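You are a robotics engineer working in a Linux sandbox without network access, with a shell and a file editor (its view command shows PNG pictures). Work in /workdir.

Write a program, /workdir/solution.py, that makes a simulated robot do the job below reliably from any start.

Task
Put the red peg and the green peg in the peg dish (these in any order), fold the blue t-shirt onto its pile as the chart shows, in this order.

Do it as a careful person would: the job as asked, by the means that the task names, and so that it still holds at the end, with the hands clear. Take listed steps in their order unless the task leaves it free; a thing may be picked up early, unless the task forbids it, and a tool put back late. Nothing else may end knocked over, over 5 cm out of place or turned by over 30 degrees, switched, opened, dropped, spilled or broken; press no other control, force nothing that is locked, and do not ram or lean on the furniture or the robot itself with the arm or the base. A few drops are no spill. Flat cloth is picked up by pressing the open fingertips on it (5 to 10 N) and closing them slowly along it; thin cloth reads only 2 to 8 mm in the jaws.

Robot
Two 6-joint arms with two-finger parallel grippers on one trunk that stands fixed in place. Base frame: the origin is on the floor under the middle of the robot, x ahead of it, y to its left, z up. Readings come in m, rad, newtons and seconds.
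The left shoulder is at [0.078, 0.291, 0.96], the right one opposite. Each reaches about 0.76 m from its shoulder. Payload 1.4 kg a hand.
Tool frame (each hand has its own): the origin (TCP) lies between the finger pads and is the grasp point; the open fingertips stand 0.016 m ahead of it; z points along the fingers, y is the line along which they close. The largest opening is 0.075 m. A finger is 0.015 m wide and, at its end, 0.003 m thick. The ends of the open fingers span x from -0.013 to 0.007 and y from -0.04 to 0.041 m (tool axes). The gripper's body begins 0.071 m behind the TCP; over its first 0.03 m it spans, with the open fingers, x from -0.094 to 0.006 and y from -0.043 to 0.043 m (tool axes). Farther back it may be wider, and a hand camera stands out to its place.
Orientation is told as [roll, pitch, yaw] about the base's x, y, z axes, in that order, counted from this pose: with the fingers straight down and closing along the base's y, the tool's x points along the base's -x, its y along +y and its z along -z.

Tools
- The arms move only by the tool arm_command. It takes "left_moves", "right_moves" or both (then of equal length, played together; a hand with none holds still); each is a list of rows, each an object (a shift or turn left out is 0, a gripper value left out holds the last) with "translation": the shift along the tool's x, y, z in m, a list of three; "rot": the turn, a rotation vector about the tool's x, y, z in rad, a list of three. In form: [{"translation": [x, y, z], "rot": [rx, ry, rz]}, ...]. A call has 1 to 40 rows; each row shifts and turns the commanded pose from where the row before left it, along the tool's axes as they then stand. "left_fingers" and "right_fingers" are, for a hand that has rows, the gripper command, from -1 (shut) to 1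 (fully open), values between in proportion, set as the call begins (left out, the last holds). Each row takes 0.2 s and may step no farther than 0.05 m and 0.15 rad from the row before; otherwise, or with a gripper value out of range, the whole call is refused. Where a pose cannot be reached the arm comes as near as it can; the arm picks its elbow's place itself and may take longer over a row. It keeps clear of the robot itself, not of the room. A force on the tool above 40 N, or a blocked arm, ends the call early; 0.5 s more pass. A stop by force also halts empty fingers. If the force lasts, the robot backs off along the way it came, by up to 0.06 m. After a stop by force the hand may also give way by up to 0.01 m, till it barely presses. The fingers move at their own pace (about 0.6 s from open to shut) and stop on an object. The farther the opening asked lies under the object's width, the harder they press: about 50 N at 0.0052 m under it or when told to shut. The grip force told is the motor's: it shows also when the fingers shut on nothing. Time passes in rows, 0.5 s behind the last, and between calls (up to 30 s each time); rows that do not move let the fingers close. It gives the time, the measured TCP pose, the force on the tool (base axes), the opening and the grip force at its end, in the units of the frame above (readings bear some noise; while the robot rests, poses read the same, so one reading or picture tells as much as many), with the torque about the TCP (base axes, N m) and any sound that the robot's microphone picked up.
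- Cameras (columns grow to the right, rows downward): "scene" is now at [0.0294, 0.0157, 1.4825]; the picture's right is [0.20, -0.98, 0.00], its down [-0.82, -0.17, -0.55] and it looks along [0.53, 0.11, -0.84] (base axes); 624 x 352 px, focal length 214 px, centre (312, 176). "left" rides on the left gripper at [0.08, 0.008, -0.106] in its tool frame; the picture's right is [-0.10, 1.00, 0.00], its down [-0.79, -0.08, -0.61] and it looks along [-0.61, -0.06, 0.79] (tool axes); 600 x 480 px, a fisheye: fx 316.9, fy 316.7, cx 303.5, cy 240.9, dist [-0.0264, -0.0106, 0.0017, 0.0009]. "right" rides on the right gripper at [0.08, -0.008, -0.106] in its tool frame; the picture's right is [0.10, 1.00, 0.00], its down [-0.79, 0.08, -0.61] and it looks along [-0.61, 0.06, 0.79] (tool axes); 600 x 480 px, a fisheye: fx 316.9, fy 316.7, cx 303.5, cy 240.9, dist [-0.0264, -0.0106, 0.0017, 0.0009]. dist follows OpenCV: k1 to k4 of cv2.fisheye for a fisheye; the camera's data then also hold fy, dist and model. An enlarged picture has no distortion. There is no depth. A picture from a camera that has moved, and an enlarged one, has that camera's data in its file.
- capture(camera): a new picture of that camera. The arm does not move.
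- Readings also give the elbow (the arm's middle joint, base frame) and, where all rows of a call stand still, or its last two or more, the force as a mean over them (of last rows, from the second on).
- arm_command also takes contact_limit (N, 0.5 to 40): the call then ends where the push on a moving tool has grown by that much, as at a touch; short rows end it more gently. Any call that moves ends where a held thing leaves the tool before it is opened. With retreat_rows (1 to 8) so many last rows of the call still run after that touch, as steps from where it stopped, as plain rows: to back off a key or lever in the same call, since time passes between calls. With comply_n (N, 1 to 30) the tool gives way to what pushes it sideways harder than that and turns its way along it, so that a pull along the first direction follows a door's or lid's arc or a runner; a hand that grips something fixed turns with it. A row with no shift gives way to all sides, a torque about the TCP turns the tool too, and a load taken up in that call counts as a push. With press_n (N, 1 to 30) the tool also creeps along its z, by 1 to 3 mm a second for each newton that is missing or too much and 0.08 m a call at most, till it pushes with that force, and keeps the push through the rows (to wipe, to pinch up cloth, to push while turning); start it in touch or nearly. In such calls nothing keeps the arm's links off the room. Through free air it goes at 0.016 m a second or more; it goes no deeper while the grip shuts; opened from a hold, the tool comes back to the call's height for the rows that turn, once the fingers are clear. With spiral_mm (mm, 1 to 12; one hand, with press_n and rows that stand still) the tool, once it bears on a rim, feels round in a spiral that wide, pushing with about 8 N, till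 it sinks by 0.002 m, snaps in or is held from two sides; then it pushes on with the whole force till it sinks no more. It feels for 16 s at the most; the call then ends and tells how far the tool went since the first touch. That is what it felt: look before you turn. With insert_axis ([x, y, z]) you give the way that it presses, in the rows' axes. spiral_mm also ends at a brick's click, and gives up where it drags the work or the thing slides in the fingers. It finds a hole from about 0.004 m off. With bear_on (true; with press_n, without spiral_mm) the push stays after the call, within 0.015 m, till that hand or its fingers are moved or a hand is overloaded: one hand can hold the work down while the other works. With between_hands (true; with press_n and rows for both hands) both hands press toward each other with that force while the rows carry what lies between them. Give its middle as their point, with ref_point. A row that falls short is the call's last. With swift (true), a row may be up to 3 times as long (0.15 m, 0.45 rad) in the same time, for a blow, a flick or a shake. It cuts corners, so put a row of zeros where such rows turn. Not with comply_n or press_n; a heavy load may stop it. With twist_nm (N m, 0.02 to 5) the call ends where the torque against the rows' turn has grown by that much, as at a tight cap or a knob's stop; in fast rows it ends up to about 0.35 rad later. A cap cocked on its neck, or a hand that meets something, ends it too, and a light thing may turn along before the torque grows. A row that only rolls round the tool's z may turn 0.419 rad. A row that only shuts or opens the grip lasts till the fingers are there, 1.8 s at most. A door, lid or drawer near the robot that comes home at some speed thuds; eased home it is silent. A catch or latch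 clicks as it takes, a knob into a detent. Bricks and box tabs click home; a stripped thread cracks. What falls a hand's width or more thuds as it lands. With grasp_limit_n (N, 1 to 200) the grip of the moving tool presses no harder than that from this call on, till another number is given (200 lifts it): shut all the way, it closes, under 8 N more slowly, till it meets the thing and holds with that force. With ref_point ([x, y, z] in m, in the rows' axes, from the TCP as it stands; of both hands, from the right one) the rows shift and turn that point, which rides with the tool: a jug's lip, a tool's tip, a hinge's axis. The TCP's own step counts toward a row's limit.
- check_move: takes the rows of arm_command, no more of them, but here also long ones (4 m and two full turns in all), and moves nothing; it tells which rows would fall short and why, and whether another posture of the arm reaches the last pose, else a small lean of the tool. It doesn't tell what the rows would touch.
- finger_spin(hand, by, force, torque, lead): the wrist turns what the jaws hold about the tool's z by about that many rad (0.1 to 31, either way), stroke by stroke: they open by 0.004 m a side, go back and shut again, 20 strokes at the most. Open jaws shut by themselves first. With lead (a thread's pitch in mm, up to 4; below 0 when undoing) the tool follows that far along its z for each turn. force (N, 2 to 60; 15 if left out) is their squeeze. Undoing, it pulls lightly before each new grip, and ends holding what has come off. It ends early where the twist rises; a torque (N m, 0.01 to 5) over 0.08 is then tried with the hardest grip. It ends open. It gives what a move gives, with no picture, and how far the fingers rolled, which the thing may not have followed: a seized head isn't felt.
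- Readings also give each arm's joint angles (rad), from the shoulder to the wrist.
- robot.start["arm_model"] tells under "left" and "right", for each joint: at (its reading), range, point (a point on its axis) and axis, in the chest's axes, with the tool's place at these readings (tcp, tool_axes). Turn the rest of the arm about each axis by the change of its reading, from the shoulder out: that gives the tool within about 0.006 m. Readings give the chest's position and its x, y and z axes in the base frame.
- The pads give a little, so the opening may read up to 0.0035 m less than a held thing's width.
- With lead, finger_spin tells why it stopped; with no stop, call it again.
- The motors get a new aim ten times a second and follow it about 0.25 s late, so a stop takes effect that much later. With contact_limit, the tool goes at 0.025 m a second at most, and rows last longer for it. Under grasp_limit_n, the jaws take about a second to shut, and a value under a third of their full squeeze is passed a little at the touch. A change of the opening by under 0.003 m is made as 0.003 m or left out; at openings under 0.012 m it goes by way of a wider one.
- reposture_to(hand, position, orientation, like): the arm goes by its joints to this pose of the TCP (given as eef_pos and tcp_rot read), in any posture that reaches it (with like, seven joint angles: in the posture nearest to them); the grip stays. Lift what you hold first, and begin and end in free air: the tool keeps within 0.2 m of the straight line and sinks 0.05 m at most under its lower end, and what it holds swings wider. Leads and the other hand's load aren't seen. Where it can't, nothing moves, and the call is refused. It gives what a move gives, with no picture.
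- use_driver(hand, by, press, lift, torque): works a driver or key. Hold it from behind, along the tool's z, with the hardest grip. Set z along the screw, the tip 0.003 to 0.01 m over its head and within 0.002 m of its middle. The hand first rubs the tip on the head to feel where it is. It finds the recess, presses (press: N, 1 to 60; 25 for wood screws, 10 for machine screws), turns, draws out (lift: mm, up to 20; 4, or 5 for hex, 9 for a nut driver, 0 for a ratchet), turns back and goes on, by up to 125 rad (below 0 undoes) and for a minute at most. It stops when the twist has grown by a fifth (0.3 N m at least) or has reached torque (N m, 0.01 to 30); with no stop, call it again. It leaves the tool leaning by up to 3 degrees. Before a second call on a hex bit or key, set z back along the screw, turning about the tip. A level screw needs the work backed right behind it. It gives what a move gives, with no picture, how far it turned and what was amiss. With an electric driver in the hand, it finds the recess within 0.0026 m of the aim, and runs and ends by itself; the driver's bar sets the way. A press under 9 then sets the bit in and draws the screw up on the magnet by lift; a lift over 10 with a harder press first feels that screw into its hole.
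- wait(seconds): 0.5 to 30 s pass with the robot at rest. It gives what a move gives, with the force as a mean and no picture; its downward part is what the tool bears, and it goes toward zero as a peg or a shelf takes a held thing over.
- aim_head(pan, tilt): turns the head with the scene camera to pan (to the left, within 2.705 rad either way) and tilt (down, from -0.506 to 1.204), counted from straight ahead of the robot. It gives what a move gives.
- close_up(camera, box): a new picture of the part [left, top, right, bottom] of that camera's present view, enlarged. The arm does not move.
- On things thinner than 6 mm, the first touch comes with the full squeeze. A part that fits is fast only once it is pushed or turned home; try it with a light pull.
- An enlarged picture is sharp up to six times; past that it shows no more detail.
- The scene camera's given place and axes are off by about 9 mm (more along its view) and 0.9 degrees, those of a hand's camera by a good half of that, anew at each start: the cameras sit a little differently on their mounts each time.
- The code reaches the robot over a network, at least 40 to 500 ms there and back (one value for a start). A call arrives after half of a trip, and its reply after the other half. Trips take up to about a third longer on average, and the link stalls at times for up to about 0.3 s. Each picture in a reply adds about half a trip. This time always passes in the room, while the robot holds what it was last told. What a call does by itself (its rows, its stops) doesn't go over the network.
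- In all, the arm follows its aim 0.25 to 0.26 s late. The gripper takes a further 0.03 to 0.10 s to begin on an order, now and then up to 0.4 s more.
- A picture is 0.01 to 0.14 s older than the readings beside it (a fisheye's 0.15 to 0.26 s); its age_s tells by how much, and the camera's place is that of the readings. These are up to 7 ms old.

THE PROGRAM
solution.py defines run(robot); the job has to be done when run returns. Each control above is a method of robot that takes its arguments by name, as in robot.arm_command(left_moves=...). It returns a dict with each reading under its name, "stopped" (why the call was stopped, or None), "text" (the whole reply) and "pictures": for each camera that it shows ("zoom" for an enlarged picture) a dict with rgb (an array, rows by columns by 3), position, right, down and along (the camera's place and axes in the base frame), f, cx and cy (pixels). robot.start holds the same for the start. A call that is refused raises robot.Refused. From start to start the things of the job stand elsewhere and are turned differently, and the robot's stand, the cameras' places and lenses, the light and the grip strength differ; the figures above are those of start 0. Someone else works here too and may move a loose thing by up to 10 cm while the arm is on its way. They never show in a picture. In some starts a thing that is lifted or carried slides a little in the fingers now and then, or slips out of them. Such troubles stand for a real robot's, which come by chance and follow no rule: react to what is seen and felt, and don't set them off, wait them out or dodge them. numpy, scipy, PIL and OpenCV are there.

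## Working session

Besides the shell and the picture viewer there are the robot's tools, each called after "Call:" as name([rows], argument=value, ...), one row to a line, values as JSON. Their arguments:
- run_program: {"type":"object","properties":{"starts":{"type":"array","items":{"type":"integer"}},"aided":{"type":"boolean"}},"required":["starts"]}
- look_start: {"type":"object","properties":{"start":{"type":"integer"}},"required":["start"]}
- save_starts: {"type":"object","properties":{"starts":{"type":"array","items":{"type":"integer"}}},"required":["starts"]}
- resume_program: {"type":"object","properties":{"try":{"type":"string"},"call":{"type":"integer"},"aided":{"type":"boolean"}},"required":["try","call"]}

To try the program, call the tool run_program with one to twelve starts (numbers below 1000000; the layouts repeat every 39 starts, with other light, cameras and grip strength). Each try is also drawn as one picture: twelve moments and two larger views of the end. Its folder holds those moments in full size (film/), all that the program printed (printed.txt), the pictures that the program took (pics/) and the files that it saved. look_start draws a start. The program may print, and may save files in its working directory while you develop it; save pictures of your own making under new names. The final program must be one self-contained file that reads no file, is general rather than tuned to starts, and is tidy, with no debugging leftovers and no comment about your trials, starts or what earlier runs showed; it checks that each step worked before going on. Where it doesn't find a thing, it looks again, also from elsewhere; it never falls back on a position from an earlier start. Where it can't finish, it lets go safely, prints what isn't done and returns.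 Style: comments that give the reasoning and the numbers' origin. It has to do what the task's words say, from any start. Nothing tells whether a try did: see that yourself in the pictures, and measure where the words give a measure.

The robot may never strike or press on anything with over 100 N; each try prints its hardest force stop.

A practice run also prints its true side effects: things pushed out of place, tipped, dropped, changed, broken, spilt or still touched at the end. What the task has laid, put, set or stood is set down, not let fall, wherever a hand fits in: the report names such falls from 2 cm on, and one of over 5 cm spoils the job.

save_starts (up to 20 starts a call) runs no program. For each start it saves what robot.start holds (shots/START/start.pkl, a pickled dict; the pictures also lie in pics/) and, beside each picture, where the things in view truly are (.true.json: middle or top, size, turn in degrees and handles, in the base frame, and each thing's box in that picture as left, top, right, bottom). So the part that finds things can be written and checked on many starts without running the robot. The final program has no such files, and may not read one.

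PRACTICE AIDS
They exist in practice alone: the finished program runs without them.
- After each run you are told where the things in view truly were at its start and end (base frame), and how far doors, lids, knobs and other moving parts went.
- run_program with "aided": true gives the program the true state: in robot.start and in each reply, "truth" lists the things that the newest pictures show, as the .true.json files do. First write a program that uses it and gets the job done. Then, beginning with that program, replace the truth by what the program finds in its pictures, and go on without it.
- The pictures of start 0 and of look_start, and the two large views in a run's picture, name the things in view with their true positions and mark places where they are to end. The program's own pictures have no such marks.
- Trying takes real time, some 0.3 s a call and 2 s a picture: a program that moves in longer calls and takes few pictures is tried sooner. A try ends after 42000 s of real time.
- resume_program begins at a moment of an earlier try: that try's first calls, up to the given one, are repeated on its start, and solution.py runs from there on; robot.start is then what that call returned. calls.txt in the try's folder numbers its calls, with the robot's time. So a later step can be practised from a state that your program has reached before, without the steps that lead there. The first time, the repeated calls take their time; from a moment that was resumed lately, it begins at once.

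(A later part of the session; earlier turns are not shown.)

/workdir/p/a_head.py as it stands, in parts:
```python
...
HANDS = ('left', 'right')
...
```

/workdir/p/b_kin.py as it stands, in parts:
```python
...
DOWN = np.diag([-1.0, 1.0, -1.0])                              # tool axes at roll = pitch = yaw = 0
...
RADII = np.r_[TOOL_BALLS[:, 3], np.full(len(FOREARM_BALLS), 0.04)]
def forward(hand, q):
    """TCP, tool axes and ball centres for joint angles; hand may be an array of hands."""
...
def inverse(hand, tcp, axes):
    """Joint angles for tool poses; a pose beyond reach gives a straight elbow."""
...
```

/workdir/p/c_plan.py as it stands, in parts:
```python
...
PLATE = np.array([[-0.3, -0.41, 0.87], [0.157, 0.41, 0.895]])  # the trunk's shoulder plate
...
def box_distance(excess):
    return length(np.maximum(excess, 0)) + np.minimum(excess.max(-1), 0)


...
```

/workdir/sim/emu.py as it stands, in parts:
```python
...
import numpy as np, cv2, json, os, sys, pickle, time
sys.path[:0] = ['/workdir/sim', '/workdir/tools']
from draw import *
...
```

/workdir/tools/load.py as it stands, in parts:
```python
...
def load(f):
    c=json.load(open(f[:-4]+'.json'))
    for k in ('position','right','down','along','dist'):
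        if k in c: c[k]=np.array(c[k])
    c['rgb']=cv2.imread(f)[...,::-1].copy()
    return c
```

View /workdir/view/real_cloth.png

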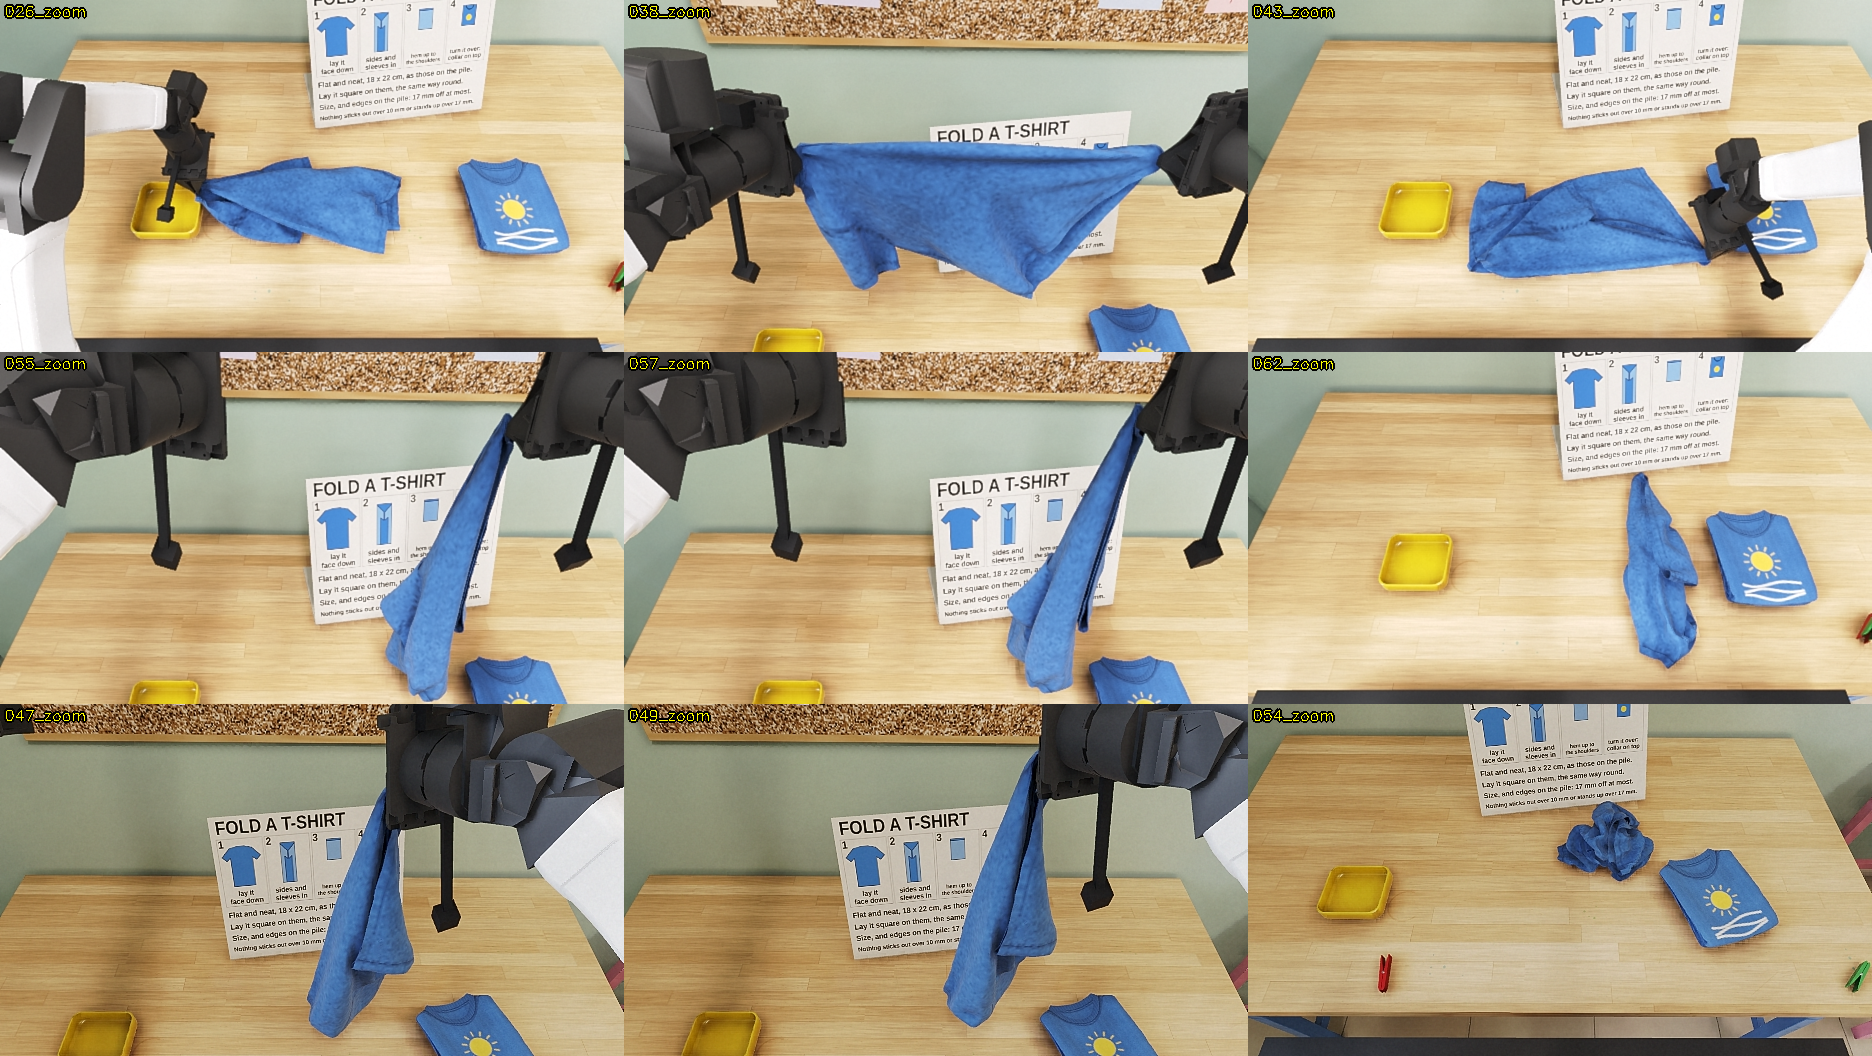

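View /workdir/start0/pics/000_scene.png

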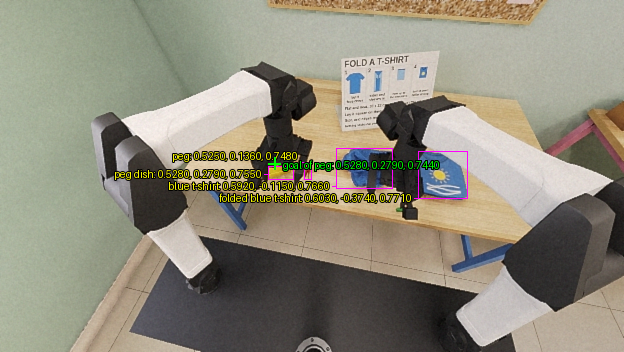

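```bash
cd /workdir && sed -n 1,20p runs/011_start32/log.txt | cut -c1-220; echo ...; sed -n 50,82p runs/011_start32/log.txt | cut -c1-220; ls runs/011_start32 runs/011_start32/pics | head -60; head -c 1500 runs/011_start32/calls.txt; python tools/mklay.py
```

```text
   # mount 0 [-0.365  4.268  2.859]
   # mount 1 [-3.742  1.935  0.603]
   # transit fault -0.0
  1 t=2.0 cpu 0.0 real 4 arm_command left_moves=7 right_moves=7 swift=True
      l p=[0.163 0.473 1.043] F=[2.2, 0.2, 1.7] w=0.075
      r p=[ 0.162 -0.47   1.045] F=[2.2, -0.9, 1.7] w=0.075
   # lag mm [3. 4. 2.] [ 2. -0.  4.] mrad [-12.  -9.  15.   7. -13.  -4.] [-14.  -0.  18.  -7.  -9. -12.]
  2 t=3.3 cpu 0.0 real 3 aim_head pan=0.0 tilt=1.0
  3 t=None cpu 0.0 real 1 capture camera=scene
   # transit fault -0.0
  4 t=6.3 cpu 0.6 real 6 arm_command left_moves=8 left_fingers=1.0 swift=True
      l p=[0.208 0.192 0.825] F=[-1.1, 0.8, 1.4] w=0.075
      !! left hand out of reach, approached as far as the arm can: row 8 (row 8: the arm would meet the robot's body; short by 0.009 m and 0.035 rad)
   # lag mm [ 2. -2. 11.] mrad [ 22.  32.  20. -41.  19. -23.]
  5 t=None cpu 0.0 real 2 capture camera=left
   # peg red (array([0.206, 0.195]), np.float64(2.2736492699022737)) hand 0 dish True seen (array([0.21 , 0.215]), np.float64(2.236356752219394))
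   # press fault 0.001
  6 t=7.9 cpu 0.1 real 3 arm_command left_moves=4 left_fingers=0.12
      l p=[0.221 0.206 0.759] F=[-0.8, 0.7, 6.1] w=0.042
   # lag mm [ 4.  1. 11.] mrad [ 28.  40.  12. -46.   6. -14.]
...
   # lag mm [-8.  9. -1.] mrad [ 39.   5. -14.  -3.   2.   5.]
   # transit fault -0.0
 16 t=21.9 cpu 0.0 real 4 arm_command left_moves=4 swift=True
      l p=[0.147 0.472 1.045] F=[-0.3, -2.5, -3.6] w=0.0323
   # lag mm [-12.   4.   2.] mrad [ 70.   1.   8. -13.  13.  24.]
 17 t=None cpu 0.0 real 1 capture camera=scene
   # transit fault 0.0
 18 t=25.0 cpu 0.4 real 7 arm_command right_moves=10 right_fingers=1.0 swift=True
      r p=[0.209 0.032 0.837] F=[-2.1, -2.0, 0.3] w=0.075
      !! right hand out of reach, approached as far as the arm can: row 10 (row 10: the arm would meet the robot's body; short by 0.035 m and 0.105 rad)
   # lag mm [ 18. -11.  23.] mrad [ 77.  99. -63.  13.  37. -21.]
 19 t=None cpu 0.0 real 2 capture camera=right
   # peg green (array([0.189, 0.036]), np.float64(1.1616516353989106)) hand 1 dish False seen (array([0.181, 0.045]), np.float64(0.9015959857247504))
   # transit fault -0.0
 20 t=28.0 cpu 0.1 real 6 arm_command right_moves=10 swift=True
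      r p=[ 0.129 -0.491  1.042] F=[2.2, -2.1, 2.1] w=0.075
   # lag mm [-31. -22.   1.] mrad [181. -65.  54. -35.  16.  83.]
   # transit fault -0.0
 21 t=30.3 cpu 0.0 real 5 arm_command left_moves=8 left_fingers=1.0 swift=True
      l p=[0.246 0.092 0.865] F=[0.0, 0.2, -0.6] w=0.0745
      !! stops so far: 1
      !! stopped in row 8 (left hand): the arm was blocked (arm near the robot's body); the commanded pose is now the measured one
   # lag mm [ 0. -0.  0.] mrad [0. 0. 0. 0. 0. 0.]
 22 t=None cpu 0.0 real 2 capture camera=left
   # mount 0 [0.182 3.749 3.062]
   # peg green (array([0.181, 0.045]), np.float64(0.9015959857247504)) hand 0 dish False seen (array([0.181, 0.038]), np.float64(0.9107550605041429))
   # press fault 0.0078
 23 t=32.1 cpu 0.1 real 5 arm_command left_moves=7 left_fingers=0.12
      l p=[0.205 0.051 0.798] F=[2.5, 0.5, 0.4] w=0.0416
      !! left hand out of reach, approached as far as the arm can: row 5 (row 5: the arm would meet the robot's body; short by 0.017 m and 0.017 rad)
      !! stops so far: 1
   # lag mm [17. -8. 54.] mrad [  34.  193.   47. -201.   53.   92.]
 24 t=33.1 cpu 0.0 real 2 arm_command left_moves=2 left_fingers=0.12
runs/011_start32:
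calls.txt
film
film.png
log.txt
pics
printed.txt
solution.py
truth.pkl

runs/011_start32/pics:
000_left.json
000_left.png
000_right.json
000_right.png
000_scene.json
000_scene.png
003_scene.json
003_scene.png
005_left.json
005_left.png
012_left.json
012_left.png
020_scene.json
020_scene.png
022_right.json
022_right.png
026_left.json
026_left.png
035_scene.json
035_scene.png
037_right.json
037_right.png
041_left.json
041_left.png
050_scene.json
050_scene.png
052_right.json
052_right.png
056_left.json
056_left.png
065_scene.json
065_scene.png
067_right.json
067_right.png
069_scene.json
069_scene.png
071_right.json
071_right.png
073_scene.json
073_scene.png
075_right.json
075_right.png
077_scene.json
077_scene.png
079_right.json
079_right.png
081_scene.json
081_scene.png
083_right.json
1 2.0 s arm_command
2 3.3 s aim_head
3 3.4 s capture
4 6.3 s arm_command
5 6.4 s capture
6 7.9 s arm_command
7 9.9 s arm_command
8 10.9 s arm_command
9 15.3 s arm_command
10 15.4 s capture
11 16.9 s arm_command
12 17.7 s arm_command
13 18.5 s arm_command
14 19.5 s arm_command
15 20.5 s arm_command
16 21.9 s arm_command
17 22.0 s capture
18 25.0 s arm_command
19 25.1 s capture
20 28.0 s arm_command
21 30.3 s arm_command
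22 30.4 s capture
23 32.1 s arm_command
24 33.1 s arm_command
25 34.1 s arm_command
26 36.3 s arm_command
27 37.6 s arm_command
28 39.6 s arm_command
29 39.6 s capture
30 42.6 s arm_command
31 42.7 s capture
32 45.3 s arm_command
33 47.6 s arm_command
34 47.7 s capture
35 49.6 s arm_command
36 50.8 s arm_command
37 51.8 s arm_command
38 54.4 s arm_command
39 55.7 s arm_command
40 57.7 s arm_command
41 57.8 s capture
42 60.7 s arm_command
43 60.8 s capture
44 63.3 s arm_command
45 65.6 s arm_command
46 65.7 s capture
47 67.4 s arm_command
48 68.6 s arm_command
49 69.6 s arm_command
50 71.8 s arm_command
51 73.1 s arm_command
52 75.3 s arm_command
53 75.3 s capture
54 76.5 s arm_command
55 76.6 s capture
56 77.6 s arm_command
57 77.7 s capture
58 78.8 s arm_command
59 78.9 s capture
60 79.8 s arm_command
61 79.9 s capture
62 81.0 s arm_command
63 81.1 s capture
64 82.0 s arm_command
65 82.0 s capture
66 83.2 s arm_command
67 83.3 s capture
68 84.2 s arm_command
69 84.2 s capture
70 85.4 s arm_command
71 85.5 s capture
72 86.3 s arm_command
73 86.4 s capture
74 87[0, 1, 2, 3, 4, 5, 6, 7, 8, 9, 10, 11, 12, 13, 14, 15, 16, 17, 18, 19, 20, 21, 22, 23, 24, 25, 26, 27, 28, 29, 30, 31, 32, 33, 34, 35, 36, 37, 38]
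```

```bash
cd /workdir && cat tools/coll.py; python - <<'E'
import pickle,numpy as np
np.set_printoptions(precision=3,suppress=True)
s=pickle.load(open('shots/0/start.pkl','rb'))
print(s.keys())
print(s['arm_model'])
E
```

```text
import pickle,glob,sys,re,numpy as np
sys.path.insert(0,'src'); from kin import *
np.set_printoptions(precision=3,suppress=True,linewidth=200)
TOOL=np.array([[0,0,0,.014],[-.008,0,-.025,.025],[-.025,0,-.05,.035]]+[[x,y,-.085,.022] for x in(-.078,-.044,-.01) for y in(-.028,.028)]+[[-.044,0,-.125,.034],[-.044,0,-.166,.038],[.08,0,-.106,.016],[.05,0,-.115,.01],[.02,0,-.125,.01]])
def balls(h,p,R):
    q=ik(h,p,R); s=SIDE[h]; a=-s*q[0]; u=np.array([np.cos(a),np.sin(a),0]); d=lambda t:np.sin(t)*u+[0,0,np.cos(t)]
    sh=np.array([.06,.3*s,.96])+L0*u; el=sh+L1*d(q[1]); wp=el+L2*d(q[1]+q[2]-BEND)
    return np.r_[np.c_[p+TOOL[:,:3]@R.T,TOOL[:,3]],[[*(el+(wp-el)*k),.04] for k in np.linspace(0,1,6)]]
def gap(A,B): D=np.linalg.norm(A[:,None,:3]-B[None,:,:3],axis=2)-A[:,3:]-B[:,3]; return D.min(),np.unravel_index(D.argmin(),D.shape)
def body(A,zl=0.87):
    lo,hi=np.array([-.3,-.41,zl]),np.array([.157,.41,.893]); D=np.linalg.norm(A[:,:3]-np.clip(A[:,:3],lo,hi),axis=1)-A[:,3]; return D.min(),D.argmin()
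ok1=[];ok2=[];b1=[];b2=[]
for f in glob.glob('runs/009*/Q.pkl'):
    for goal,cmd,t in pickle.load(open(f,'rb')):
        if 'short' not in t:
            B={h:balls(h,*g[-1]) for h,g in goal.items()}
            for h in B: ok1.append((*body(B[h]),B[h][body(B[h])[1]]))
            if len(B)==2: ok2.append(gap(*B.values())[0])
            continue
        L=t.split('\n'); m=[re.match(r"(\w+) hand would fall short: row 2 \(row 2: the arm would meet the (\w+).*?short by ([\d.]+) m and ([\d.]+)",l) for l in L]
        if not all(m) or any(float(k[4])>0.05 for k in m): continue
        P={h:g[-1] for h,g in goal.items()}
        for k in m:
            g=goal[k[1]]; d=g[0][0]-g[1][0]; P[k[1]]=(g[1][0]+d/np.linalg.norm(d)*float(k[3]),g[1][1])
        if any(ik(h,*P[h]) is None for h in P): continue
        B={h:balls(h,*P[h]) for h in P}
        if m[0][2]=='robot': A=B[m[0][1]]; b1.append((*body(A),A[body(A)[1]],P[m[0][1]][0]))
        elif len(B)==2: b2.append(gap(*B.values()))
print('ok body',[(round(a[0],3),int(a[1])) for a in sorted(ok1,key=lambda a:a[0])[:12]],len(ok1))
print('ok arms',np.sort(ok2)[:15],len(ok2))
for a in sorted(b1,key=lambda a:a[0])[::2]: print('body',round(a[0],3),a[1],a[2],a[3])
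print([(round(float(a[0]),3),*map(int,a[1])) for a in sorted(b2)])
dict_keys(['stopped', 'text', 't', 'left_eef_pos', 'left_tcp_rot', 'left_contact_force', 'left_ft_torque', 'left_gripper_width', 'left_grip_force', 'left_joint angles', 'left_elbow', 'right_eef_pos', 'right_tcp_rot', 'right_contact_force', 'right_ft_torque', 'right_gripper_width', 'right_grip_force', 'right_joint angles', 'right_elbow', 'chest position', 'chest axes', 'head pan, tilt', 'pictures', 'arm_model'])
{'left': {'at': [0.48468, 0.17436, 0.0, 1.51931, 1.43693, 1.55823, 0.48189], 'range': [[-2.58309, 3.01942], [-1.53589, 2.05949], [0.0, 0.0], [0.03491, 3.05433], [-1.53589, 1.53589], [0.03491, 3.10669], [-2.05949, 2.05949]], 'point': [[0.06, 0.3, -0.0409], [0.0777, 0.2907, 0.0], [0.0777, 0.2907, 0.0], [0.1182, 0.2693, 0.26], [0.3399, 0.1526, 0.2895], [0.3756, 0.1338, 0.216], [0.3407, 0.1517, 0.1802]], 'axis': [[0.0, 0.0, -1.0], [0.4659, 0.8848, 0.0], [0.0, 0.0, 0.0], [0.4659, 0.8848, 0.0], [0.4659, 0.8848, 0.0], [0.8848, -0.4659, 0.011], [-0.0039, 0.0162, 0.9999]], 'slides': [False, False, False, False, False, False, False], 'tcp': [0.2973, 0.1497, 0.0491], 'tool_axes': [[-1.0, 0.0027, -0.004], [0.0028, 0.9999, -0.0162], [0.0039, -0.0162, -0.9999]]}, 'right': {'at': [0.54629, 0.27681, 0.0, 1.52385, 1.32593, 1.5584, 0.54262], 'range': [[-2.58309, 3.01942], [-1.53589, 2.05949], [0.0, 0.0], [0.03491, 3.05433], [-1.53589, 1.53589], [0.03491, 3.10669], [-2.05949, 2.05949]], 'point': [[0.06, -0.3, -0.0409], [0.0771, -0.2896, 0.0], [0.0771, -0.2896, 0.0], [0.1387, -0.2521, 0.2539], [0.3543, -0.1211, 0.2565], [0.389, -0.1, 0.1831], [0.3554, -0.1199, 0.1472]], 'axis': [[0.0, 0.0, 1.0], [-0.5194, 0.8545, 0.0], [0.0, 0.0, 0.0], [-0.5194, 0.8545, 0.0], [-0.5194, 0.8545, 0.0], [-0.8544, -0.5194, -0.0149], [0.0063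, 0.0183, -0.9998]], 'slides': [False, False, False, False, False, False, False], 'tcp': [0.3123, -0.1176, 0.016], 'tool_axes': [[-1.0, -0.0037, -0.0064], [-0.0038, 0.9998, 0.0183], [0.0063, 0.0183, -0.9998]]}}
```

```bash
cd /workdir && cat > /tmp/a.py <<'E'
import sys,pickle; sys.path.insert(0,'/workdir/tools'); from prog import *; use(globals(),'f')
def toolpose(n,f):
    st=pickle.load(open(f'/workdir/shots/{n%39}/start.pkl','rb')); cam='left' if 'left' in f else 'right'
    c0=st['pictures'][cam]; p0=np.array(st[cam+'_eef_pos']); R0=Rotation.from_euler('xyz',st[cam+'_tcp_rot']).as_matrix()@DOWN
    c=load(f); A0=np.array([c0[k] for k in('right','down','along')]).T; A=np.array([c[k] for k in('right','down','along')]).T
    R=A@A0.T@R0; p=c['position']-R@R0.T@(np.array(c0['position'])-p0); return HANDS.index(cam),p,R
for n,names in ((32,['005_left','022_right','026_left','041_left','056_left','052_right']),):
  for nm in names:
    h,p,R=toolpose(n,f'/workdir/runs/011_start{n}/pics/{nm}.png'); q=inverse(h,p,R); B=forward(h,q)[2]
    free=box_distance(np.abs(B-PLATE.mean(0))-np.ptp(PLATE,axis=0)/2)-RADII
    print(nm,p,q,free.min().round(3),free.argmin(),B[free.argmin()],'wrist',B[10],B[-1])
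E
python /tmp/a.py; grep -n "meet\|blocked" runs/011_start*/log.txt | cut -c1-200
```

```text
005_left [0.208 0.191 0.825] [ 0.734  0.283  2.252  0.854  1.618 -0.237] 0.025 7 [0.203 0.15  0.905] wrist [0.256 0.123 0.974] [0.27  0.111 1.046]
022_right [0.209 0.032 0.837] [ 1.171  0.816  1.301  1.217  1.582 -0.146] 0.019 8 [0.19  0.064 0.919] wrist [0.231 0.104 0.992] [0.236 0.117 1.065]
026_left [0.246 0.092 0.865] [0.354 0.232 2.303 0.661 0.955 1.265] 0.074 1 [0.256 0.111 0.881] wrist [0.309 0.208 0.976] [0.313 0.207 1.05 ]
041_left [0.236 0.086 0.901] [0.374 0.198 2.211 0.843 0.896 1.144] 0.066 0 [0.236 0.086 0.901] wrist [0.313 0.2   1.003] [0.321 0.198 1.077]
056_left [0.238 0.082 0.899] [0.378 0.178 2.247 0.785 0.888 1.228] 0.067 0 [0.238 0.082 0.899] wrist [0.309 0.201 1.   ] [0.314 0.199 1.074]
052_right [0.205 0.019 0.849] [ 1.154  0.759  1.358  1.23   1.55  -0.148] 0.024 2 [0.216 0.052 0.893] wrist [0.233 0.091 1.003] [0.239 0.104 1.076]
runs/011_start22/log.txt:80:      !! left hand out of reach, approached as far as the arm can: row 3 (row 3: the arm would meet the robot's body; short by 0.015 m and 0.0 rad)
runs/011_start22/log.txt:123:      !! left hand out of reach, approached as far as the arm can: row 5 (row 5: the arm would meet the robot's body; short by 0.006 m and 0.017 rad)
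runs/011_start22/log.txt:166:      !! left hand out of reach, approached as far as the arm can: row 5 (row 5: the arm would meet the robot's body; short by 0.005 m and 0.017 rad)
runs/011_start32/log.txt:13:      !! left hand out of reach, approached as far as the arm can: row 8 (row 8: the arm would meet the robot's body; short by 0.009 m and 0.035 rad)
runs/011_start32/log.txt:59:      !! right hand out of reach, approached as far as the arm can: row 10 (row 10: the arm would meet the robot's body; short by 0.035 m and 0.105 rad)
runs/011_start32/log.txt:71:      !! stopped in row 8 (left hand): the arm was blocked (arm near the robot's body); the commanded pose is now the measured one
runs/011_start32/log.txt:79:      !! left hand out of reach, approached as far as the arm can: row 5 (row 5: the arm would meet the robot's body; short by 0.017 m and 0.017 rad)
runs/011_start32/log.txt:121:      !! stopped in row 8 (left hand): the arm was blocked (arm near the robot's body); the commanded pose is now the measured one
runs/011_start32/log.txt:129:      !! left hand out of reach, approached as far as the arm can: row 6 (row 6: the arm would meet the robot's body; short by 0.019 m and 0.0 rad)
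runs/011_start32/log.txt:158:      !! right hand out of reach, approached as far as the arm can: row 10 (row 10: the arm would meet the robot's body; short by 0.015 m and 0.052 rad)
runs/011_start32/log.txt:172:      !! stopped in row 8 (left hand): the arm was blocked (arm near the robot's body); the commanded pose is now the measured one
runs/011_start32/log.txt:180:      !! left hand out of reach, approached as far as the arm can: row 5 (row 5: the arm would meet the robot's body; short by 0.006 m and 0.0 rad)
runs/011_start38/log.txt:27:      !! left hand out of reach, approached as far as the arm can: row 1 (row 1: the arm would meet the robot's body; short by 0.014 m and 0.0 rad)
runs/011_start38/log.txt:52:      !! left hand out of reach, approached as far as the arm can: row 5 (row 5: the arm would meet the robot's body; short by 0.075 m and 0.279 rad)
runs/011_start38/log.txt:54:      !! stopped in row 5 (left hand): the arm was blocked (arm near the robot's body); the commanded pose is now the measured one
runs/011_start38/log.txt:69:      !! left hand out of reach, approached as far as the arm can: row 4 (row 4: the arm would meet the robot's body; short by 0.005 m and 0.0 rad)
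runs/011_start8/log.txt:57:      !! stopped in row 13 (left hand): the arm was blocked (arm near the robot's body); the commanded pose is now the measured one
runs/011_start8/log.txt:80:      !! left hand out of reach, approached as far as the arm can: row 5 (row 5: the arm would meet the robot's body; short by 0.023 m and 0.052 rad)
```

```bash
cd /workdir && ls src; grep -n "def pinch" -A32 runs/007_start4/solution.py | cut -c1-220 | head -70; sed -n 1,400p runs/007_start4/log.txt | grep -v "lag\|stops so far" | cut -c1-170 | sed -n 1,70p
```

```text
cam.py
exp.py
kin.py
61:def pinch_pose(h,xy,ang,slack=0.6):
62-    best=None
63-    for da in np.arange(-slack,slack+1e-6,0.1):
64-      for flip in (0,np.pi):
65-        for t in np.arange(-0.35,0.66,0.1):
66-            R=ori(ang+da+flip-np.pi/2,t)
67-            p=np.array([xy[0],xy[1],TZ])-R[:,2]*0.016+[0,0,0.007*abs(np.sin(t))]
68-            if ok(h,p,R) and ok(h,p+[0,0,0.06],R):
69-                c=abs(t-0.15)+abs(da)*1.0+0.3*abs(ik(h,p,R)[5])
70-                if best is None or c<best[0]: best=(c,p,R)
71-    return None if best is None else best[1:]
72-class Bot:
73-    def __init__(s, robot):
74-        s.r=robot; s.last=robot.start; s.t0=time.time()
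75-        s.cmd={h:s.meas(h) for h in SIDE}
76-    def meas(s,h): return np.array(s.last[h+'_eef_pos']), rpy2R(s.last[h+'_tcp_rot'])
77-    def rows(s,poses,start):
78-        p,R=start; out=[]
79-        for q,Q in poses:
80-            out.append({'translation':(R.T@(q-p)).tolist(),'rot':Rot.from_matrix(R.T@Q).as_rotvec().tolist()}); p,R=q,Q
81-        return out
82-    def go(s, step=0.045, rstep=0.14, n=None, fingers=None, opts=None, **goal):
83-        goal={h:(g if isinstance(g,list) else [g]) for h,g in goal.items()}
84-        K=len(next(iter(goal.values()))); path={h:[] for h in goal}; cur=dict(s.cmd)
85-        for k in range(K):
86-            m=1; seg={}
87-            for h in goal:
88-                p,R=cur[h]; q,Q=goal[h][k]
89-                still=q is None and Q is None
90-                q=p if q is None else np.array(q,float); Q=R if Q is None else Q
91-                if not still: Q=fit(h,q,Q)
92-                w=Rot.from_matrix(R.T@Q).as_rotvec(); seg[h]=(p,R,q,w); cur[h]=(q,Q)
93-                m=max(m,int(np.ceil(np.linalg.norm(q-p)/step)),int(np.ceil(np.linalg.norm(w)/rstep)))
--
132:def pinch(b,pts,P,width=0.04,inset=0.012,dirs=None,slack=1.6):
133-    g={}
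134-    for h,xy in pts.items():
135-        xy=np.array(xy[:2]); near=P[np.linalg.norm(P-xy,axis=1)<0.05]
136-        d=near.mean(0)-xy if len(near) else np.array([1.0,0]); d/=np.linalg.norm(d)
137-        g[h]=pinch_pose(h,xy+d*inset,np.arctan2(d[1],d[0]) if dirs is None else dirs,slack) or pinch_pose(h,xy+d*inset,0,1.6)
138-        log('pinch',h,xy,d,None if g[h] is None else R2rpy(g[h][1]))
139-        if g[h] is None: raise StopIteration
140-    b.go(fingers=width/0.0375-1,opts=dict(swift=True),step=0.09,rstep=0.3,**{h:[(p+[0,0,0.07],R)] for h,(p,R) in g.items()})
141-    b.go(n=[2,2,1],**{h:[(p+[0,0,0.012],R),(p-[0,0,0.008],R),(p-[0,0,b.press],R)] for h,(p,R) in g.items()})
142-    for h in g: b.snap(h)
143-    b.go(n=1,fingers=-1,**{h:(None,None) for h in g})
144-    for h in g: b.snap(h)
145-def release(b,hs):
146-    b.go(fingers=-0.2,n=[1,2],**{h:[(None,None),(b.cmd[h][0]+[0,0,0.09],None)] for h in hs})
147-    b.go(opts=dict(swift=True),step=0.1,rstep=0.35,**{h:PARK[h] for h in hs})
148-def line(b,h,y0=0.02):
149-    s=SIDE[h]; p=b.cmd[h][0]
150-    b.go(**{h:[([p[0],p[1],0.9],None),([0.45,y0-0.1*s,1.1],ori(-0.6*s,1.0)),([0.45,y0-0.15*s,1.27],ori(-0.8*s,1.4)),([0.45,y0,1.05],ori(-0.5*s,0.8)),([0.45,y0+0.2*s,0.85],ori(0,0.3)),([0.45,y0+0.28*s,0.79],ori(0,0.2)
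151-seq=lambda L:{h:[u[h] for u in L] for h in SIDE}
152-def both(b,d0,dmax,y0=0.02,shake=False,z=1.25,xe=0.25,away=False):
153-    up=lambda d,x,z,t:{h:([x,y0+SIDE[h]*d/2,z],ori(-0.2*SIDE[h],t)) for h in SIDE}
154-    b.go(**seq([{h:(b.cmd[h][0]+[0,0,0.1],None) for h in SIDE},up(d0,0.48,1.05,0.9),up(d0,0.5,z,1.3)]))
155-    d=d0
156-    while d<dmax-0.001:
157-        d=min(d+0.05,dmax); r=b.go(**up(d,0.5,z,1.3))
158-        dm=b.meas('left')[0][1]-b.meas('right')[0][1]
159-        log('spread',d,dm)
160-        if r['stopped'] or d-dm>0.022: break
161-    d=b.meas('left')[0][1]-b.meas('right')[0][1]+0.005
162-    b.snap('scene',[162,0,462,190])
163-    if shake:
164-        b.go(opts=dict(swift=True),step=0.149,rstep=0.44,**seq([up(d,0.5,z-0.12,1.3),up(d,0.5,z+0.02,1.3),up(d,0.5,z-0.12,1.3),up(d,0.5,z,1.3),up(d,0.5,z,1.3)]))
t=2.2 rows 8 real 5.5  None
   left p=[0.1966 0.4479 0.9991] err=[-3.4 -2.1 -0.9] rerr=[-0.2  0.6 -0. ] F=[-1.1, -3.3, -3.0] T=[0.03, 0.01, 0.04] w=0.075 gf=0.1
   right p=[ 0.1985 -0.4494  1.0009] err=[-1.5  0.6  0.9] rerr=[0.1 0.7 0.7] F=[2.1, -1.2, 1.9] T=[-0.02, 0.03, 0.05] w=0.075 gf=0.0
t=6.1 rows 11 real 7.4  0.2
   left p=[0.3775 0.172  0.7662] err=[3.6 0.1 5.3] rerr=[-0.7 -0.4  0.2] F=[-0.1, 0.2, 1.4] T=[0.01, 0.02, 0.0] w=0.0451 gf=0.1
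t=7.1 rows 1 real 4.9  -1
   left p=[0.3766 0.1726 0.7647] err=[2.7 0.7 3.8] rerr=[-0.3 -0.3  0. ] F=[1.1, 1.5, 1.7] T=[0.01, 0.07, -0.04] w=0.0133 gf=53.0
t=10.9 rows 16 real 16.3  None
   left p=[0.2996 0.6038 0.7725] err=[-0.4  3.8  8.5] rerr=[ 0.9 -0.3  0.1] F=[-1.4, -1.5, 2.1] T=[-0.02, 0.06, 0.01] w=0.0133 gf=53.0
t=12.3 rows 3 real 5.6  -0.2
   left p=[0.2974 0.5987 0.8495] err=[-2.6 -1.3 -4.5] rerr=[-0.3  0.6  0.1] F=[2.1, 1.5, -1.5] T=[0.03, -0.05, 0.04] w=0.0304 gf=0.0
t=13.4 rows 3 real 4.1 {'swift': True} None
   left p=[0.1976 0.4558 1.0057] err=[-2.4  5.8  5.7] rerr=[ 1.2 -0.3 -0.1] F=[-2.0, 0.7, -0.9] T=[0.03, -0.01, -0.01] w=0.0304 gf=0.0
   shirt {'centre': [0.47, -0.047, 0.766], 'corners': [[0.488, 0.066, 0.748], [0.355, -0.028, 0.745], [0.42, -0.134, 0.771], [0.581, -0.123, 0.747]], 'top_z': 0.813, 'own
area 0.034012
pinch left [0.4252 0.0875] [ 0.5445 -0.8388] [-0.     -0.15    0.5758]
t=15.4 rows 6 real 5.0 {'swift': True} 0.06666666666666665
   left p=[0.4292 0.0798 0.8321] err=[-0.6  3.7  5.2] rerr=[-0.6 -0.8 -0.1] F=[-3.4, 2.7, -0.4] T=[0.02, -0.02, -0.05] w=0.0403 gf=0.0
t=17.0 rows 5 real 23.7  None
   left p=[0.4348 0.0752 0.7584] err=[ 5.  -0.9 16.5] rerr=[-0.6 -1.  -0.2] F=[-1.1, 1.8, 7.5] T=[-0.04, -0.07, -0.01] w=0.04 gf=0.1
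   shirt {'centre': [0.47, -0.047, 0.765], 'corners': [[0.473, 0.073, 0.743], [0.355, -0.028, 0.745], [0.42, -0.133, 0.772], [0.582, -0.123, 0.747]], 'top_z': 0.812, 'own
t=18.1 rows 1 real 32.2  -1
   left p=[0.4381 0.0725 0.7591] err=[ 8.3 -3.6 17.2] rerr=[-1.2 -1.8 -0.3] F=[-0.9, 0.8, 6.8] T=[0.02, 0.01, -0.04] w=0.0018 gf=52.9
   shirt {'centre': [0.47, -0.045, 0.764], 'corners': [[0.451, 0.085, 0.741], [0.355, -0.028, 0.745], [0.42, -0.132, 0.773], [0.588, -0.119, 0.743]], 'top_z': 0.809, 'own
t=21.7 rows 35 real 74.8  None
   left p=[ 0.451  -0.0636  1.0773] err=[   1.  -373.6  287.3] rerr=[-11.7 -41.2 -30.5] F=[0.5, -0.6, -0.8] T=[0.03, 0.04, 0.02] w=0.0 gf=39.7
   !! stopped in row 15 (left hand): the held thing left the tool; the commanded pose is now the measured one
   shirt {'centre': [0.447, -0.049, 0.769], 'corners': [[0.418, 0.041, 0.747], [0.334, -0.031, 0.752], [0.506, -0.136, 0.759], [0.57, -0.004, 0.747]], 'top_z': 0.837, 'ow
area 0.027916
pinch right [ 0.482 -0.038] [-0.9513  0.3082] [ 0.     -0.15    1.2575]
t=23.7 rows 7 real 26.6 {'swift': True} 0.06666666666666665
   right p=[ 0.3867 -0.1513  0.8742] err=[ -83.1 -114.7   47.3] rerr=[  0.1  -0.6 -33. ] F=[-4.6, -2.2, -0.6] T=[-0.03, -0.04, -0.04] w=0.04 gf=0.1
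   !! right hand out of reach, approached as far as the arm can: row 6 (row 6: the arm would meet the other arm; short by 0.07 m and 0.279 rad)
t=25.3 rows 5 real 9.7  None
   right p=[ 0.3926 -0.1479  0.7932] err=[ -77.2 -111.3   51.3] rerr=[  0.3  -0.8 -32.9] F=[-0.4, -0.3, 1.1] T=[-0.05, 0.03, -0.01] w=0.04 gf=0.0
   shirt {'centre': [0.447, -0.048, 0.769], 'corners': [[0.418, 0.041, 0.747], [0.335, -0.031, 0.753], [0.506, -0.136, 0.759], [0.57, -0.004, 0.748]], 'top_z': 0.836, 'ow
t=26.6 rows 1 real 6.9  -1
   right p=[ 0.3923 -0.1474  0.7927] err=[ -77.5 -110.8   50.8] rerr=[  0.3  -0.9 -32.8] F=[0.3, 0.0, 1.0] T=[-0.04, 0.05, -0.01] w=0.0 gf=40.9
   shirt {'centre': [0.447, -0.048, 0.769], 'corners': [[0.418, 0.041, 0.747], [0.335, -0.031, 0.753], [0.506, -0.136, 0.759], [0.57, -0.004, 0.748]], 'top_z': 0.836, 'ow
t=30.5 rows 16 real 9.9  None
   left p=[0.5013 0.2016 1.1472] err=[ 1.3 -3.4 -2.8] rerr=[-0.3  1.2  0.2] F=[1.4, -0.7, -1.0] T=[0.0, 0.03, 0.03] w=0.0 gf=39.6
   right p=[ 0.3561 -0.2562  1.1861] err=[-143.9 -111.2   36.1] rerr=[ -0.4   1.3 -32.4] F=[-0.3, -0.1, -1.1] T=[0.01, 0.06, 0.02] w=0.0 gf=40.7
t=31.2 rows 1 real 2.4  None
   left p=[0.5023 0.227  1.1474] err=[ 2.3 -3.  -2.6] rerr=[-0.3  1.   0.4] F=[3.7, -0.7, 1.9] T=[-0.01, 0.02, 0.04] w=0.0 gf=39.2
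   right p=[ 0.3435 -0.2779  1.1976] err=[-156.5 -107.9   47.6] rerr=[  0.5  -0.4 -32.7] F=[0.4, 1.9, 2.4] T=[0.03, 0.01, -0.06] w=0.0 gf=41.0
spread 0.39999999999999997 0.5049
t=32.0 rows 1 real 3.1  None
   left p=[0.5022 0.2527 1.1499] err=[ 2.2 -2.3 -0.1] rerr=[-0.3  0.6  0.3] F=[2.0, -0.9, 2.7] T=[0.0, 0.03, 0.03] w=0.0 gf=39.5
   right p=[ 0.3309 -0.2991  1.1996] err=[-169.1 -104.1   49.6] rerr=[  0.9  -0.8 -32.6] F=[-0.1, 1.8, -0.2] T=[0.02, -0.05, -0.07] w=0.0 gf=40.9
spread 0.44999999999999996 0.5518
t=32.8 rows 1 real 2.7  None
   left p=[0.5022 0.2787 1.1502] err=[ 2.2 -1.3  0.2] rerr=[-0.4  0.5  0.4] F=[3.1, -0.6, 1.2] T=[-0.01, -0.01, 0.08] w=0.0 gf=39.8
   right p=[ 0.3178 -0.3206  1.1994] err=[-182.2 -100.6   49.4] rerr=[  1.   -1.2 -32.7] F=[0.6, -0.1, 0.3] T=[0.0, -0.05, -0.02] w=0.0 gf=40.9
spread 0.49999999999999994 0.5992999999999999
t=33.6 rows 1 real 2.3  None
   left p=[0.5011 0.3035 1.1509] err=[ 1.1 -1.5  0.9] rerr=[-0.4  0.1  0.4] F=[1.4, -1.1, 2.3] T=[0.0, -0.03, 0.09] w=0.0 gf=39.5
   right p=[ 0.3042 -0.3415  1.1997] err=[-195.8  -96.5   49.7] rerr=[  0.9  -1.2 -32.7] F=[1.7, 1.5, 2.1] T=[0.01, -0.07, -0.07] w=0.0 gf=40.9
spread 0.5499999999999999 0.645
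t=34.4 rows 1 real 2.2  None
   left p=[0.4975 0.3283 1.1509] err=[-2.5 -1.7  0.9] rerr=[-0.3  0.2  0.4] F=[-1.7, -0.9, -2.3] T=[-0.02, 0.0, 0.05] w=0.0 gf=39.1
   right p=[ 0.2922 -0.3627  1.1989] err=[-207.8  -92.7   48.9] rerr=[  0.6  -1.1 -32.8] F=[1.0, 1.2, 0.0] T=[0.0, -0.06, -0.08] w=0.0 gf=40.8
spread 0.6 0.6910000000000001
   shirt {'centre': [0.447, -0.048, 0.769], 'corners': [[0.418, 0.041, 0.747], [0.335, -0.031, 0.753], [0.506, -0.136, 0.759], [0.57, -0.004, 0.748]], 'top_z': 0.836, 'ow
t=37.2 rows 16 real 7.2  None
   left p=[0.4437 0.3745 0.9208] err=[123.7  -3.5 148.8] rerr=[ -6.5 -28.3   0. ] F=[3.8, 0.4, 0.6] T=[-0.07, 0.03, 0.0] w=0.0 gf=39.6
   right p=[ 0.2281 -0.3763  0.9852] err=[-91.9 -58.3 213.2] rerr=[ -2.2 -32.1 -31.4] F=[1.4, -0.9, 2.2] T=[0.0, -0.05, 0.02] w=0.0 gf=41.0
   !! right hand out of reach, approached as far as the arm can: row 11 (row 11: the arm would meet the robot's body; short by 0.018 m and 0.035 rad)
t=38.6 rows 3 real 4.1  -0.2
   left p=[0.3969 0.386  0.9946] err=[ 76.9   8.  132.6] rerr=[ -5.8 -27.1   0.7] F=[0.8, -0.2, -2.4] T=[0.04, -0.06, 0.02] w=0.0299 gf=0.1
t=39.8 rows 3 real 3.3 {'swift': True} None
```

```bash
cd /workdir && python - <<'E'
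import pickle,numpy as np
np.set_printoptions(precision=2,suppress=True,linewidth=200)
L=pickle.load(open('sim/layouts.pkl','rb'))
for n in sorted(L):
    l=L[n]; f=lambda a:'(%.2f %.2f %4.0f)'%(a[0],a[1],np.degrees(a[2]))
    print('%2d front %4.0f %.2f'%(n,np.degrees(l['front'][0]),l['front'][1]),'heap',f(l['heap']),'pile',f(l['pile']),'dish',f(l['dish']),'chart',f(l['chart']))
E
cat shots/4/pics/000_scene.true.json | python -c "import json,sys; d=json.load(sys.stdin); [print(t) for t in d['things'] if 'shirt' in t['name']]"
```

```text
 0 front    1 0.38 heap (0.59 -0.12   79) pile (0.60 -0.37  -88) dish (0.53 0.28  -62) chart (0.85 -0.16   20)
 1 front    1 0.34 heap (0.60 0.18  106) pile (0.52 -0.21  -94) dish (0.45 0.46 -177) chart (0.85 0.13    7)
 2 front    0 0.24 heap (0.46 0.10   89) pile (0.46 -0.34  -86) dish (0.48 0.43  -90) chart (0.77 -0.07   13)
 3 front    0 0.19 heap (0.42 -0.11   93) pile (0.37 -0.47  -93) dish (0.28 0.13   97) chart (0.62 -0.15  -15)
 4 front    1 0.28 heap (0.47 -0.05   98) pile (0.54 -0.37 -101) dish (0.45 0.41 -170) chart (0.79 0.05   15)
 5 front   -1 0.22 heap (0.44 0.11   79) pile (0.47 -0.34  -71) dish (0.48 0.43  -90) chart (0.75 -0.02    9)
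 6 front    0 0.30 heap (0.54 0.01  114) pile (0.64 -0.37  -78) dish (0.37 0.46    1) chart (0.81 0.05  -14)
 7 front   -0 0.33 heap (0.57 -0.11   89) pile (0.56 -0.38  -96) dish (0.46 0.35   75) chart (0.87 -0.08    5)
 8 front   -0 0.18 heap (0.45 0.16   90) pile (0.42 -0.22  -77) dish (0.25 0.53  -97) chart (0.68 0.12  -19)
 9 front    0 0.21 heap (0.49 0.11   93) pile (0.46 -0.29 -117) dish (0.38 0.35   86) chart (0.67 0.24   -7)
10 front   -1 0.26 heap (0.49 0.16  108) pile (0.56 -0.24  -66) dish (0.34 0.43   71) chart (0.76 0.18   -1)
11 front    1 0.21 heap (0.46 0.09   72) pile (0.41 -0.15  -73) dish (0.36 0.47    2) chart (0.76 0.20   -4)
12 front    0 0.10 heap (0.40 0.12   72) pile (0.41 -0.12  -83) dish (0.30 0.39  138) chart (0.64 0.20    2)
13 front    0 0.23 heap (0.49 0.04  112) pile (0.43 -0.19  -89) dish (0.37 0.49  115) chart (0.73 -0.03   19)
14 front    1 0.20 heap (0.45 0.17   87) pile (0.36 -0.25 -102) dish (0.35 0.56   93) chart (0.70 0.15    5)
15 front   -1 0.25 heap (0.39 -0.05  100) pile (0.46 -0.39  -88) dish (0.48 0.33  -90) chart (0.74 -0.08  -12)
16 front    1 0.22 heap (0.43 -0.19   83) pile (0.45 -0.55  -90) dish (0.40 0.11  -28) chart (0.70 -0.30   20)
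17 front   -1 0.23 heap (0.44 -0.10   94) pile (0.56 -0.49 -105) dish (0.48 0.23  -90) chart (0.77 -0.04   -8)
18 front    0 0.10 heap (0.41 0.11   83) pile (0.42 -0.14  -73) dish (0.38 0.53  -90) chart (0.66 0.04   10)
19 front   -1 0.24 heap (0.46 0.00   70) pile (0.47 -0.41 -120) dish (0.48 0.33  -90) chart (0.76 -0.01  -16)
20 front    0 0.24 heap (0.46 -0.08   77) pile (0.52 -0.41  -91) dish (0.36 0.33  127) chart (0.74 0.00  -15)
21 front    0 0.10 heap (0.36 0.13   93) pile (0.46 -0.10  -92) dish (0.34 0.39 -169) chart (0.75 0.11    9)
22 front  -45 0.15 heap (0.42 -0.19   40) pile (0.11 -0.41 -141) dish (0.61 0.20    9) chart (0.55 -0.42  -26)
23 front  -45 0.24 heap (0.46 -0.23   45) pile (0.24 -0.45 -119) dish (0.68 0.11  166) chart (0.62 -0.41  -31)
24 front    1 0.29 heap (0.56 0.17   70) pile (0.56 -0.23 -108) dish (0.53 0.53  -90) chart (0.85 0.23   10)
25 front    0 0.20 heap (0.44 0.13   80) pile (0.48 -0.33  -83) dish (0.43 0.43  -90) chart (0.69 0.09  -17)
26 front    0 0.27 heap (0.52 0.06   79) pile (0.46 -0.25  -77) dish (0.42 0.39  -38) chart (0.77 0.20   -6)
27 front    0 0.24 heap (0.46 0.03   79) pile (0.51 -0.27 -111) dish (0.48 0.38  -90) chart (0.73 -0.05   16)
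28 front    0 0.29 heap (0.51 0.06  106) pile (0.65 -0.37  -81) dish (0.53 0.38  -90) chart (0.81 0.05   13)
29 front  -45 0.34 heap (0.51 -0.35   38) pile (0.17 -0.65 -140) dish (0.64 0.02   63) chart (0.62 -0.64  -56)
30 front   -1 0.28 heap (0.51 -0.04   90) pile (0.53 -0.40  -90) dish (0.41 0.26  -99) chart (0.75 -0.14   10)
31 front    0 0.29 heap (0.56 0.15   99) pile (0.51 -0.25 -112) dish (0.41 0.55 -131) chart (0.76 0.06   -8)
32 front    0 0.10 heap (0.40 -0.02  103) pile (0.43 -0.35  -88) dish (0.38 0.38  -90) chart (0.63 -0.01   -7)
33 front  -46 0.22 heap (0.36 -0.34   49) pile (0.15 -0.51 -143) dish (0.49 -0.06  156) chart (0.49 -0.46  -46)
34 front   -1 0.28 heap (0.55 0.20  100) pile (0.57 -0.10 -104) dish (0.52 0.50   90) chart (0.80 0.19   -3)
35 front   -0 0.28 heap (0.49 0.08   90) pile (0.56 -0.34  -59) dish (0.53 0.43  -90) chart (0.81 0.12   16)
36 front   -1 0.22 heap (0.41 -0.16   91) pile (0.39 -0.52 -115) dish (0.48 0.23  -90) chart (0.75 -0.29    9)
37 front    0 0.19 heap (0.45 0.00   97) pile (0.41 -0.38 -102) dish (0.43 0.38  -90) chart (0.66 0.01  -15)
38 front    0 0.19 heap (0.43 -0.06   96) pile (0.45 -0.42  -88) dish (0.43 0.28  -90) chart (0.69 -0.21    6)
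{'name': 'blue t-shirt', 'centre': [0.47, -0.047, 0.766], 'corners': [[0.488, 0.066, 0.748], [0.355, -0.028, 0.745], [0.42, -0.134, 0.771], [0.581, -0.123, 0.747]], 'top_z': 0.813, 'own_corners': [[0.489, -0.051, 0.741], [0.447, 0.001, 0.741], [0.42, 0.034, 0.745], [0.546, -0.11, 0.741]], 'lies_open': 0.24, 'neck': [0.453, 0.067, 0.741], 'box': [299, 149, 368, 204]}
{'name': 'folded blue t-shirt', 'centre': [0.541, -0.366, 0.771], 'size': [0.189, 0.229, 0.021], 'yaw': -101.0, 'tilt': 0, 'foot_top_z': [0.761, 0.782], 'box': [403, 137, 457, 195]}
{'name': 'folded blue t-shirt', 'centre': [0.549, -0.379, 0.75], 'size': [0.189, 0.229, 0.021], 'yaw': -104.0, 'tilt': 0, 'foot_top_z': [0.738, 0.762], 'box': [402, 162, 452, 197]}
```

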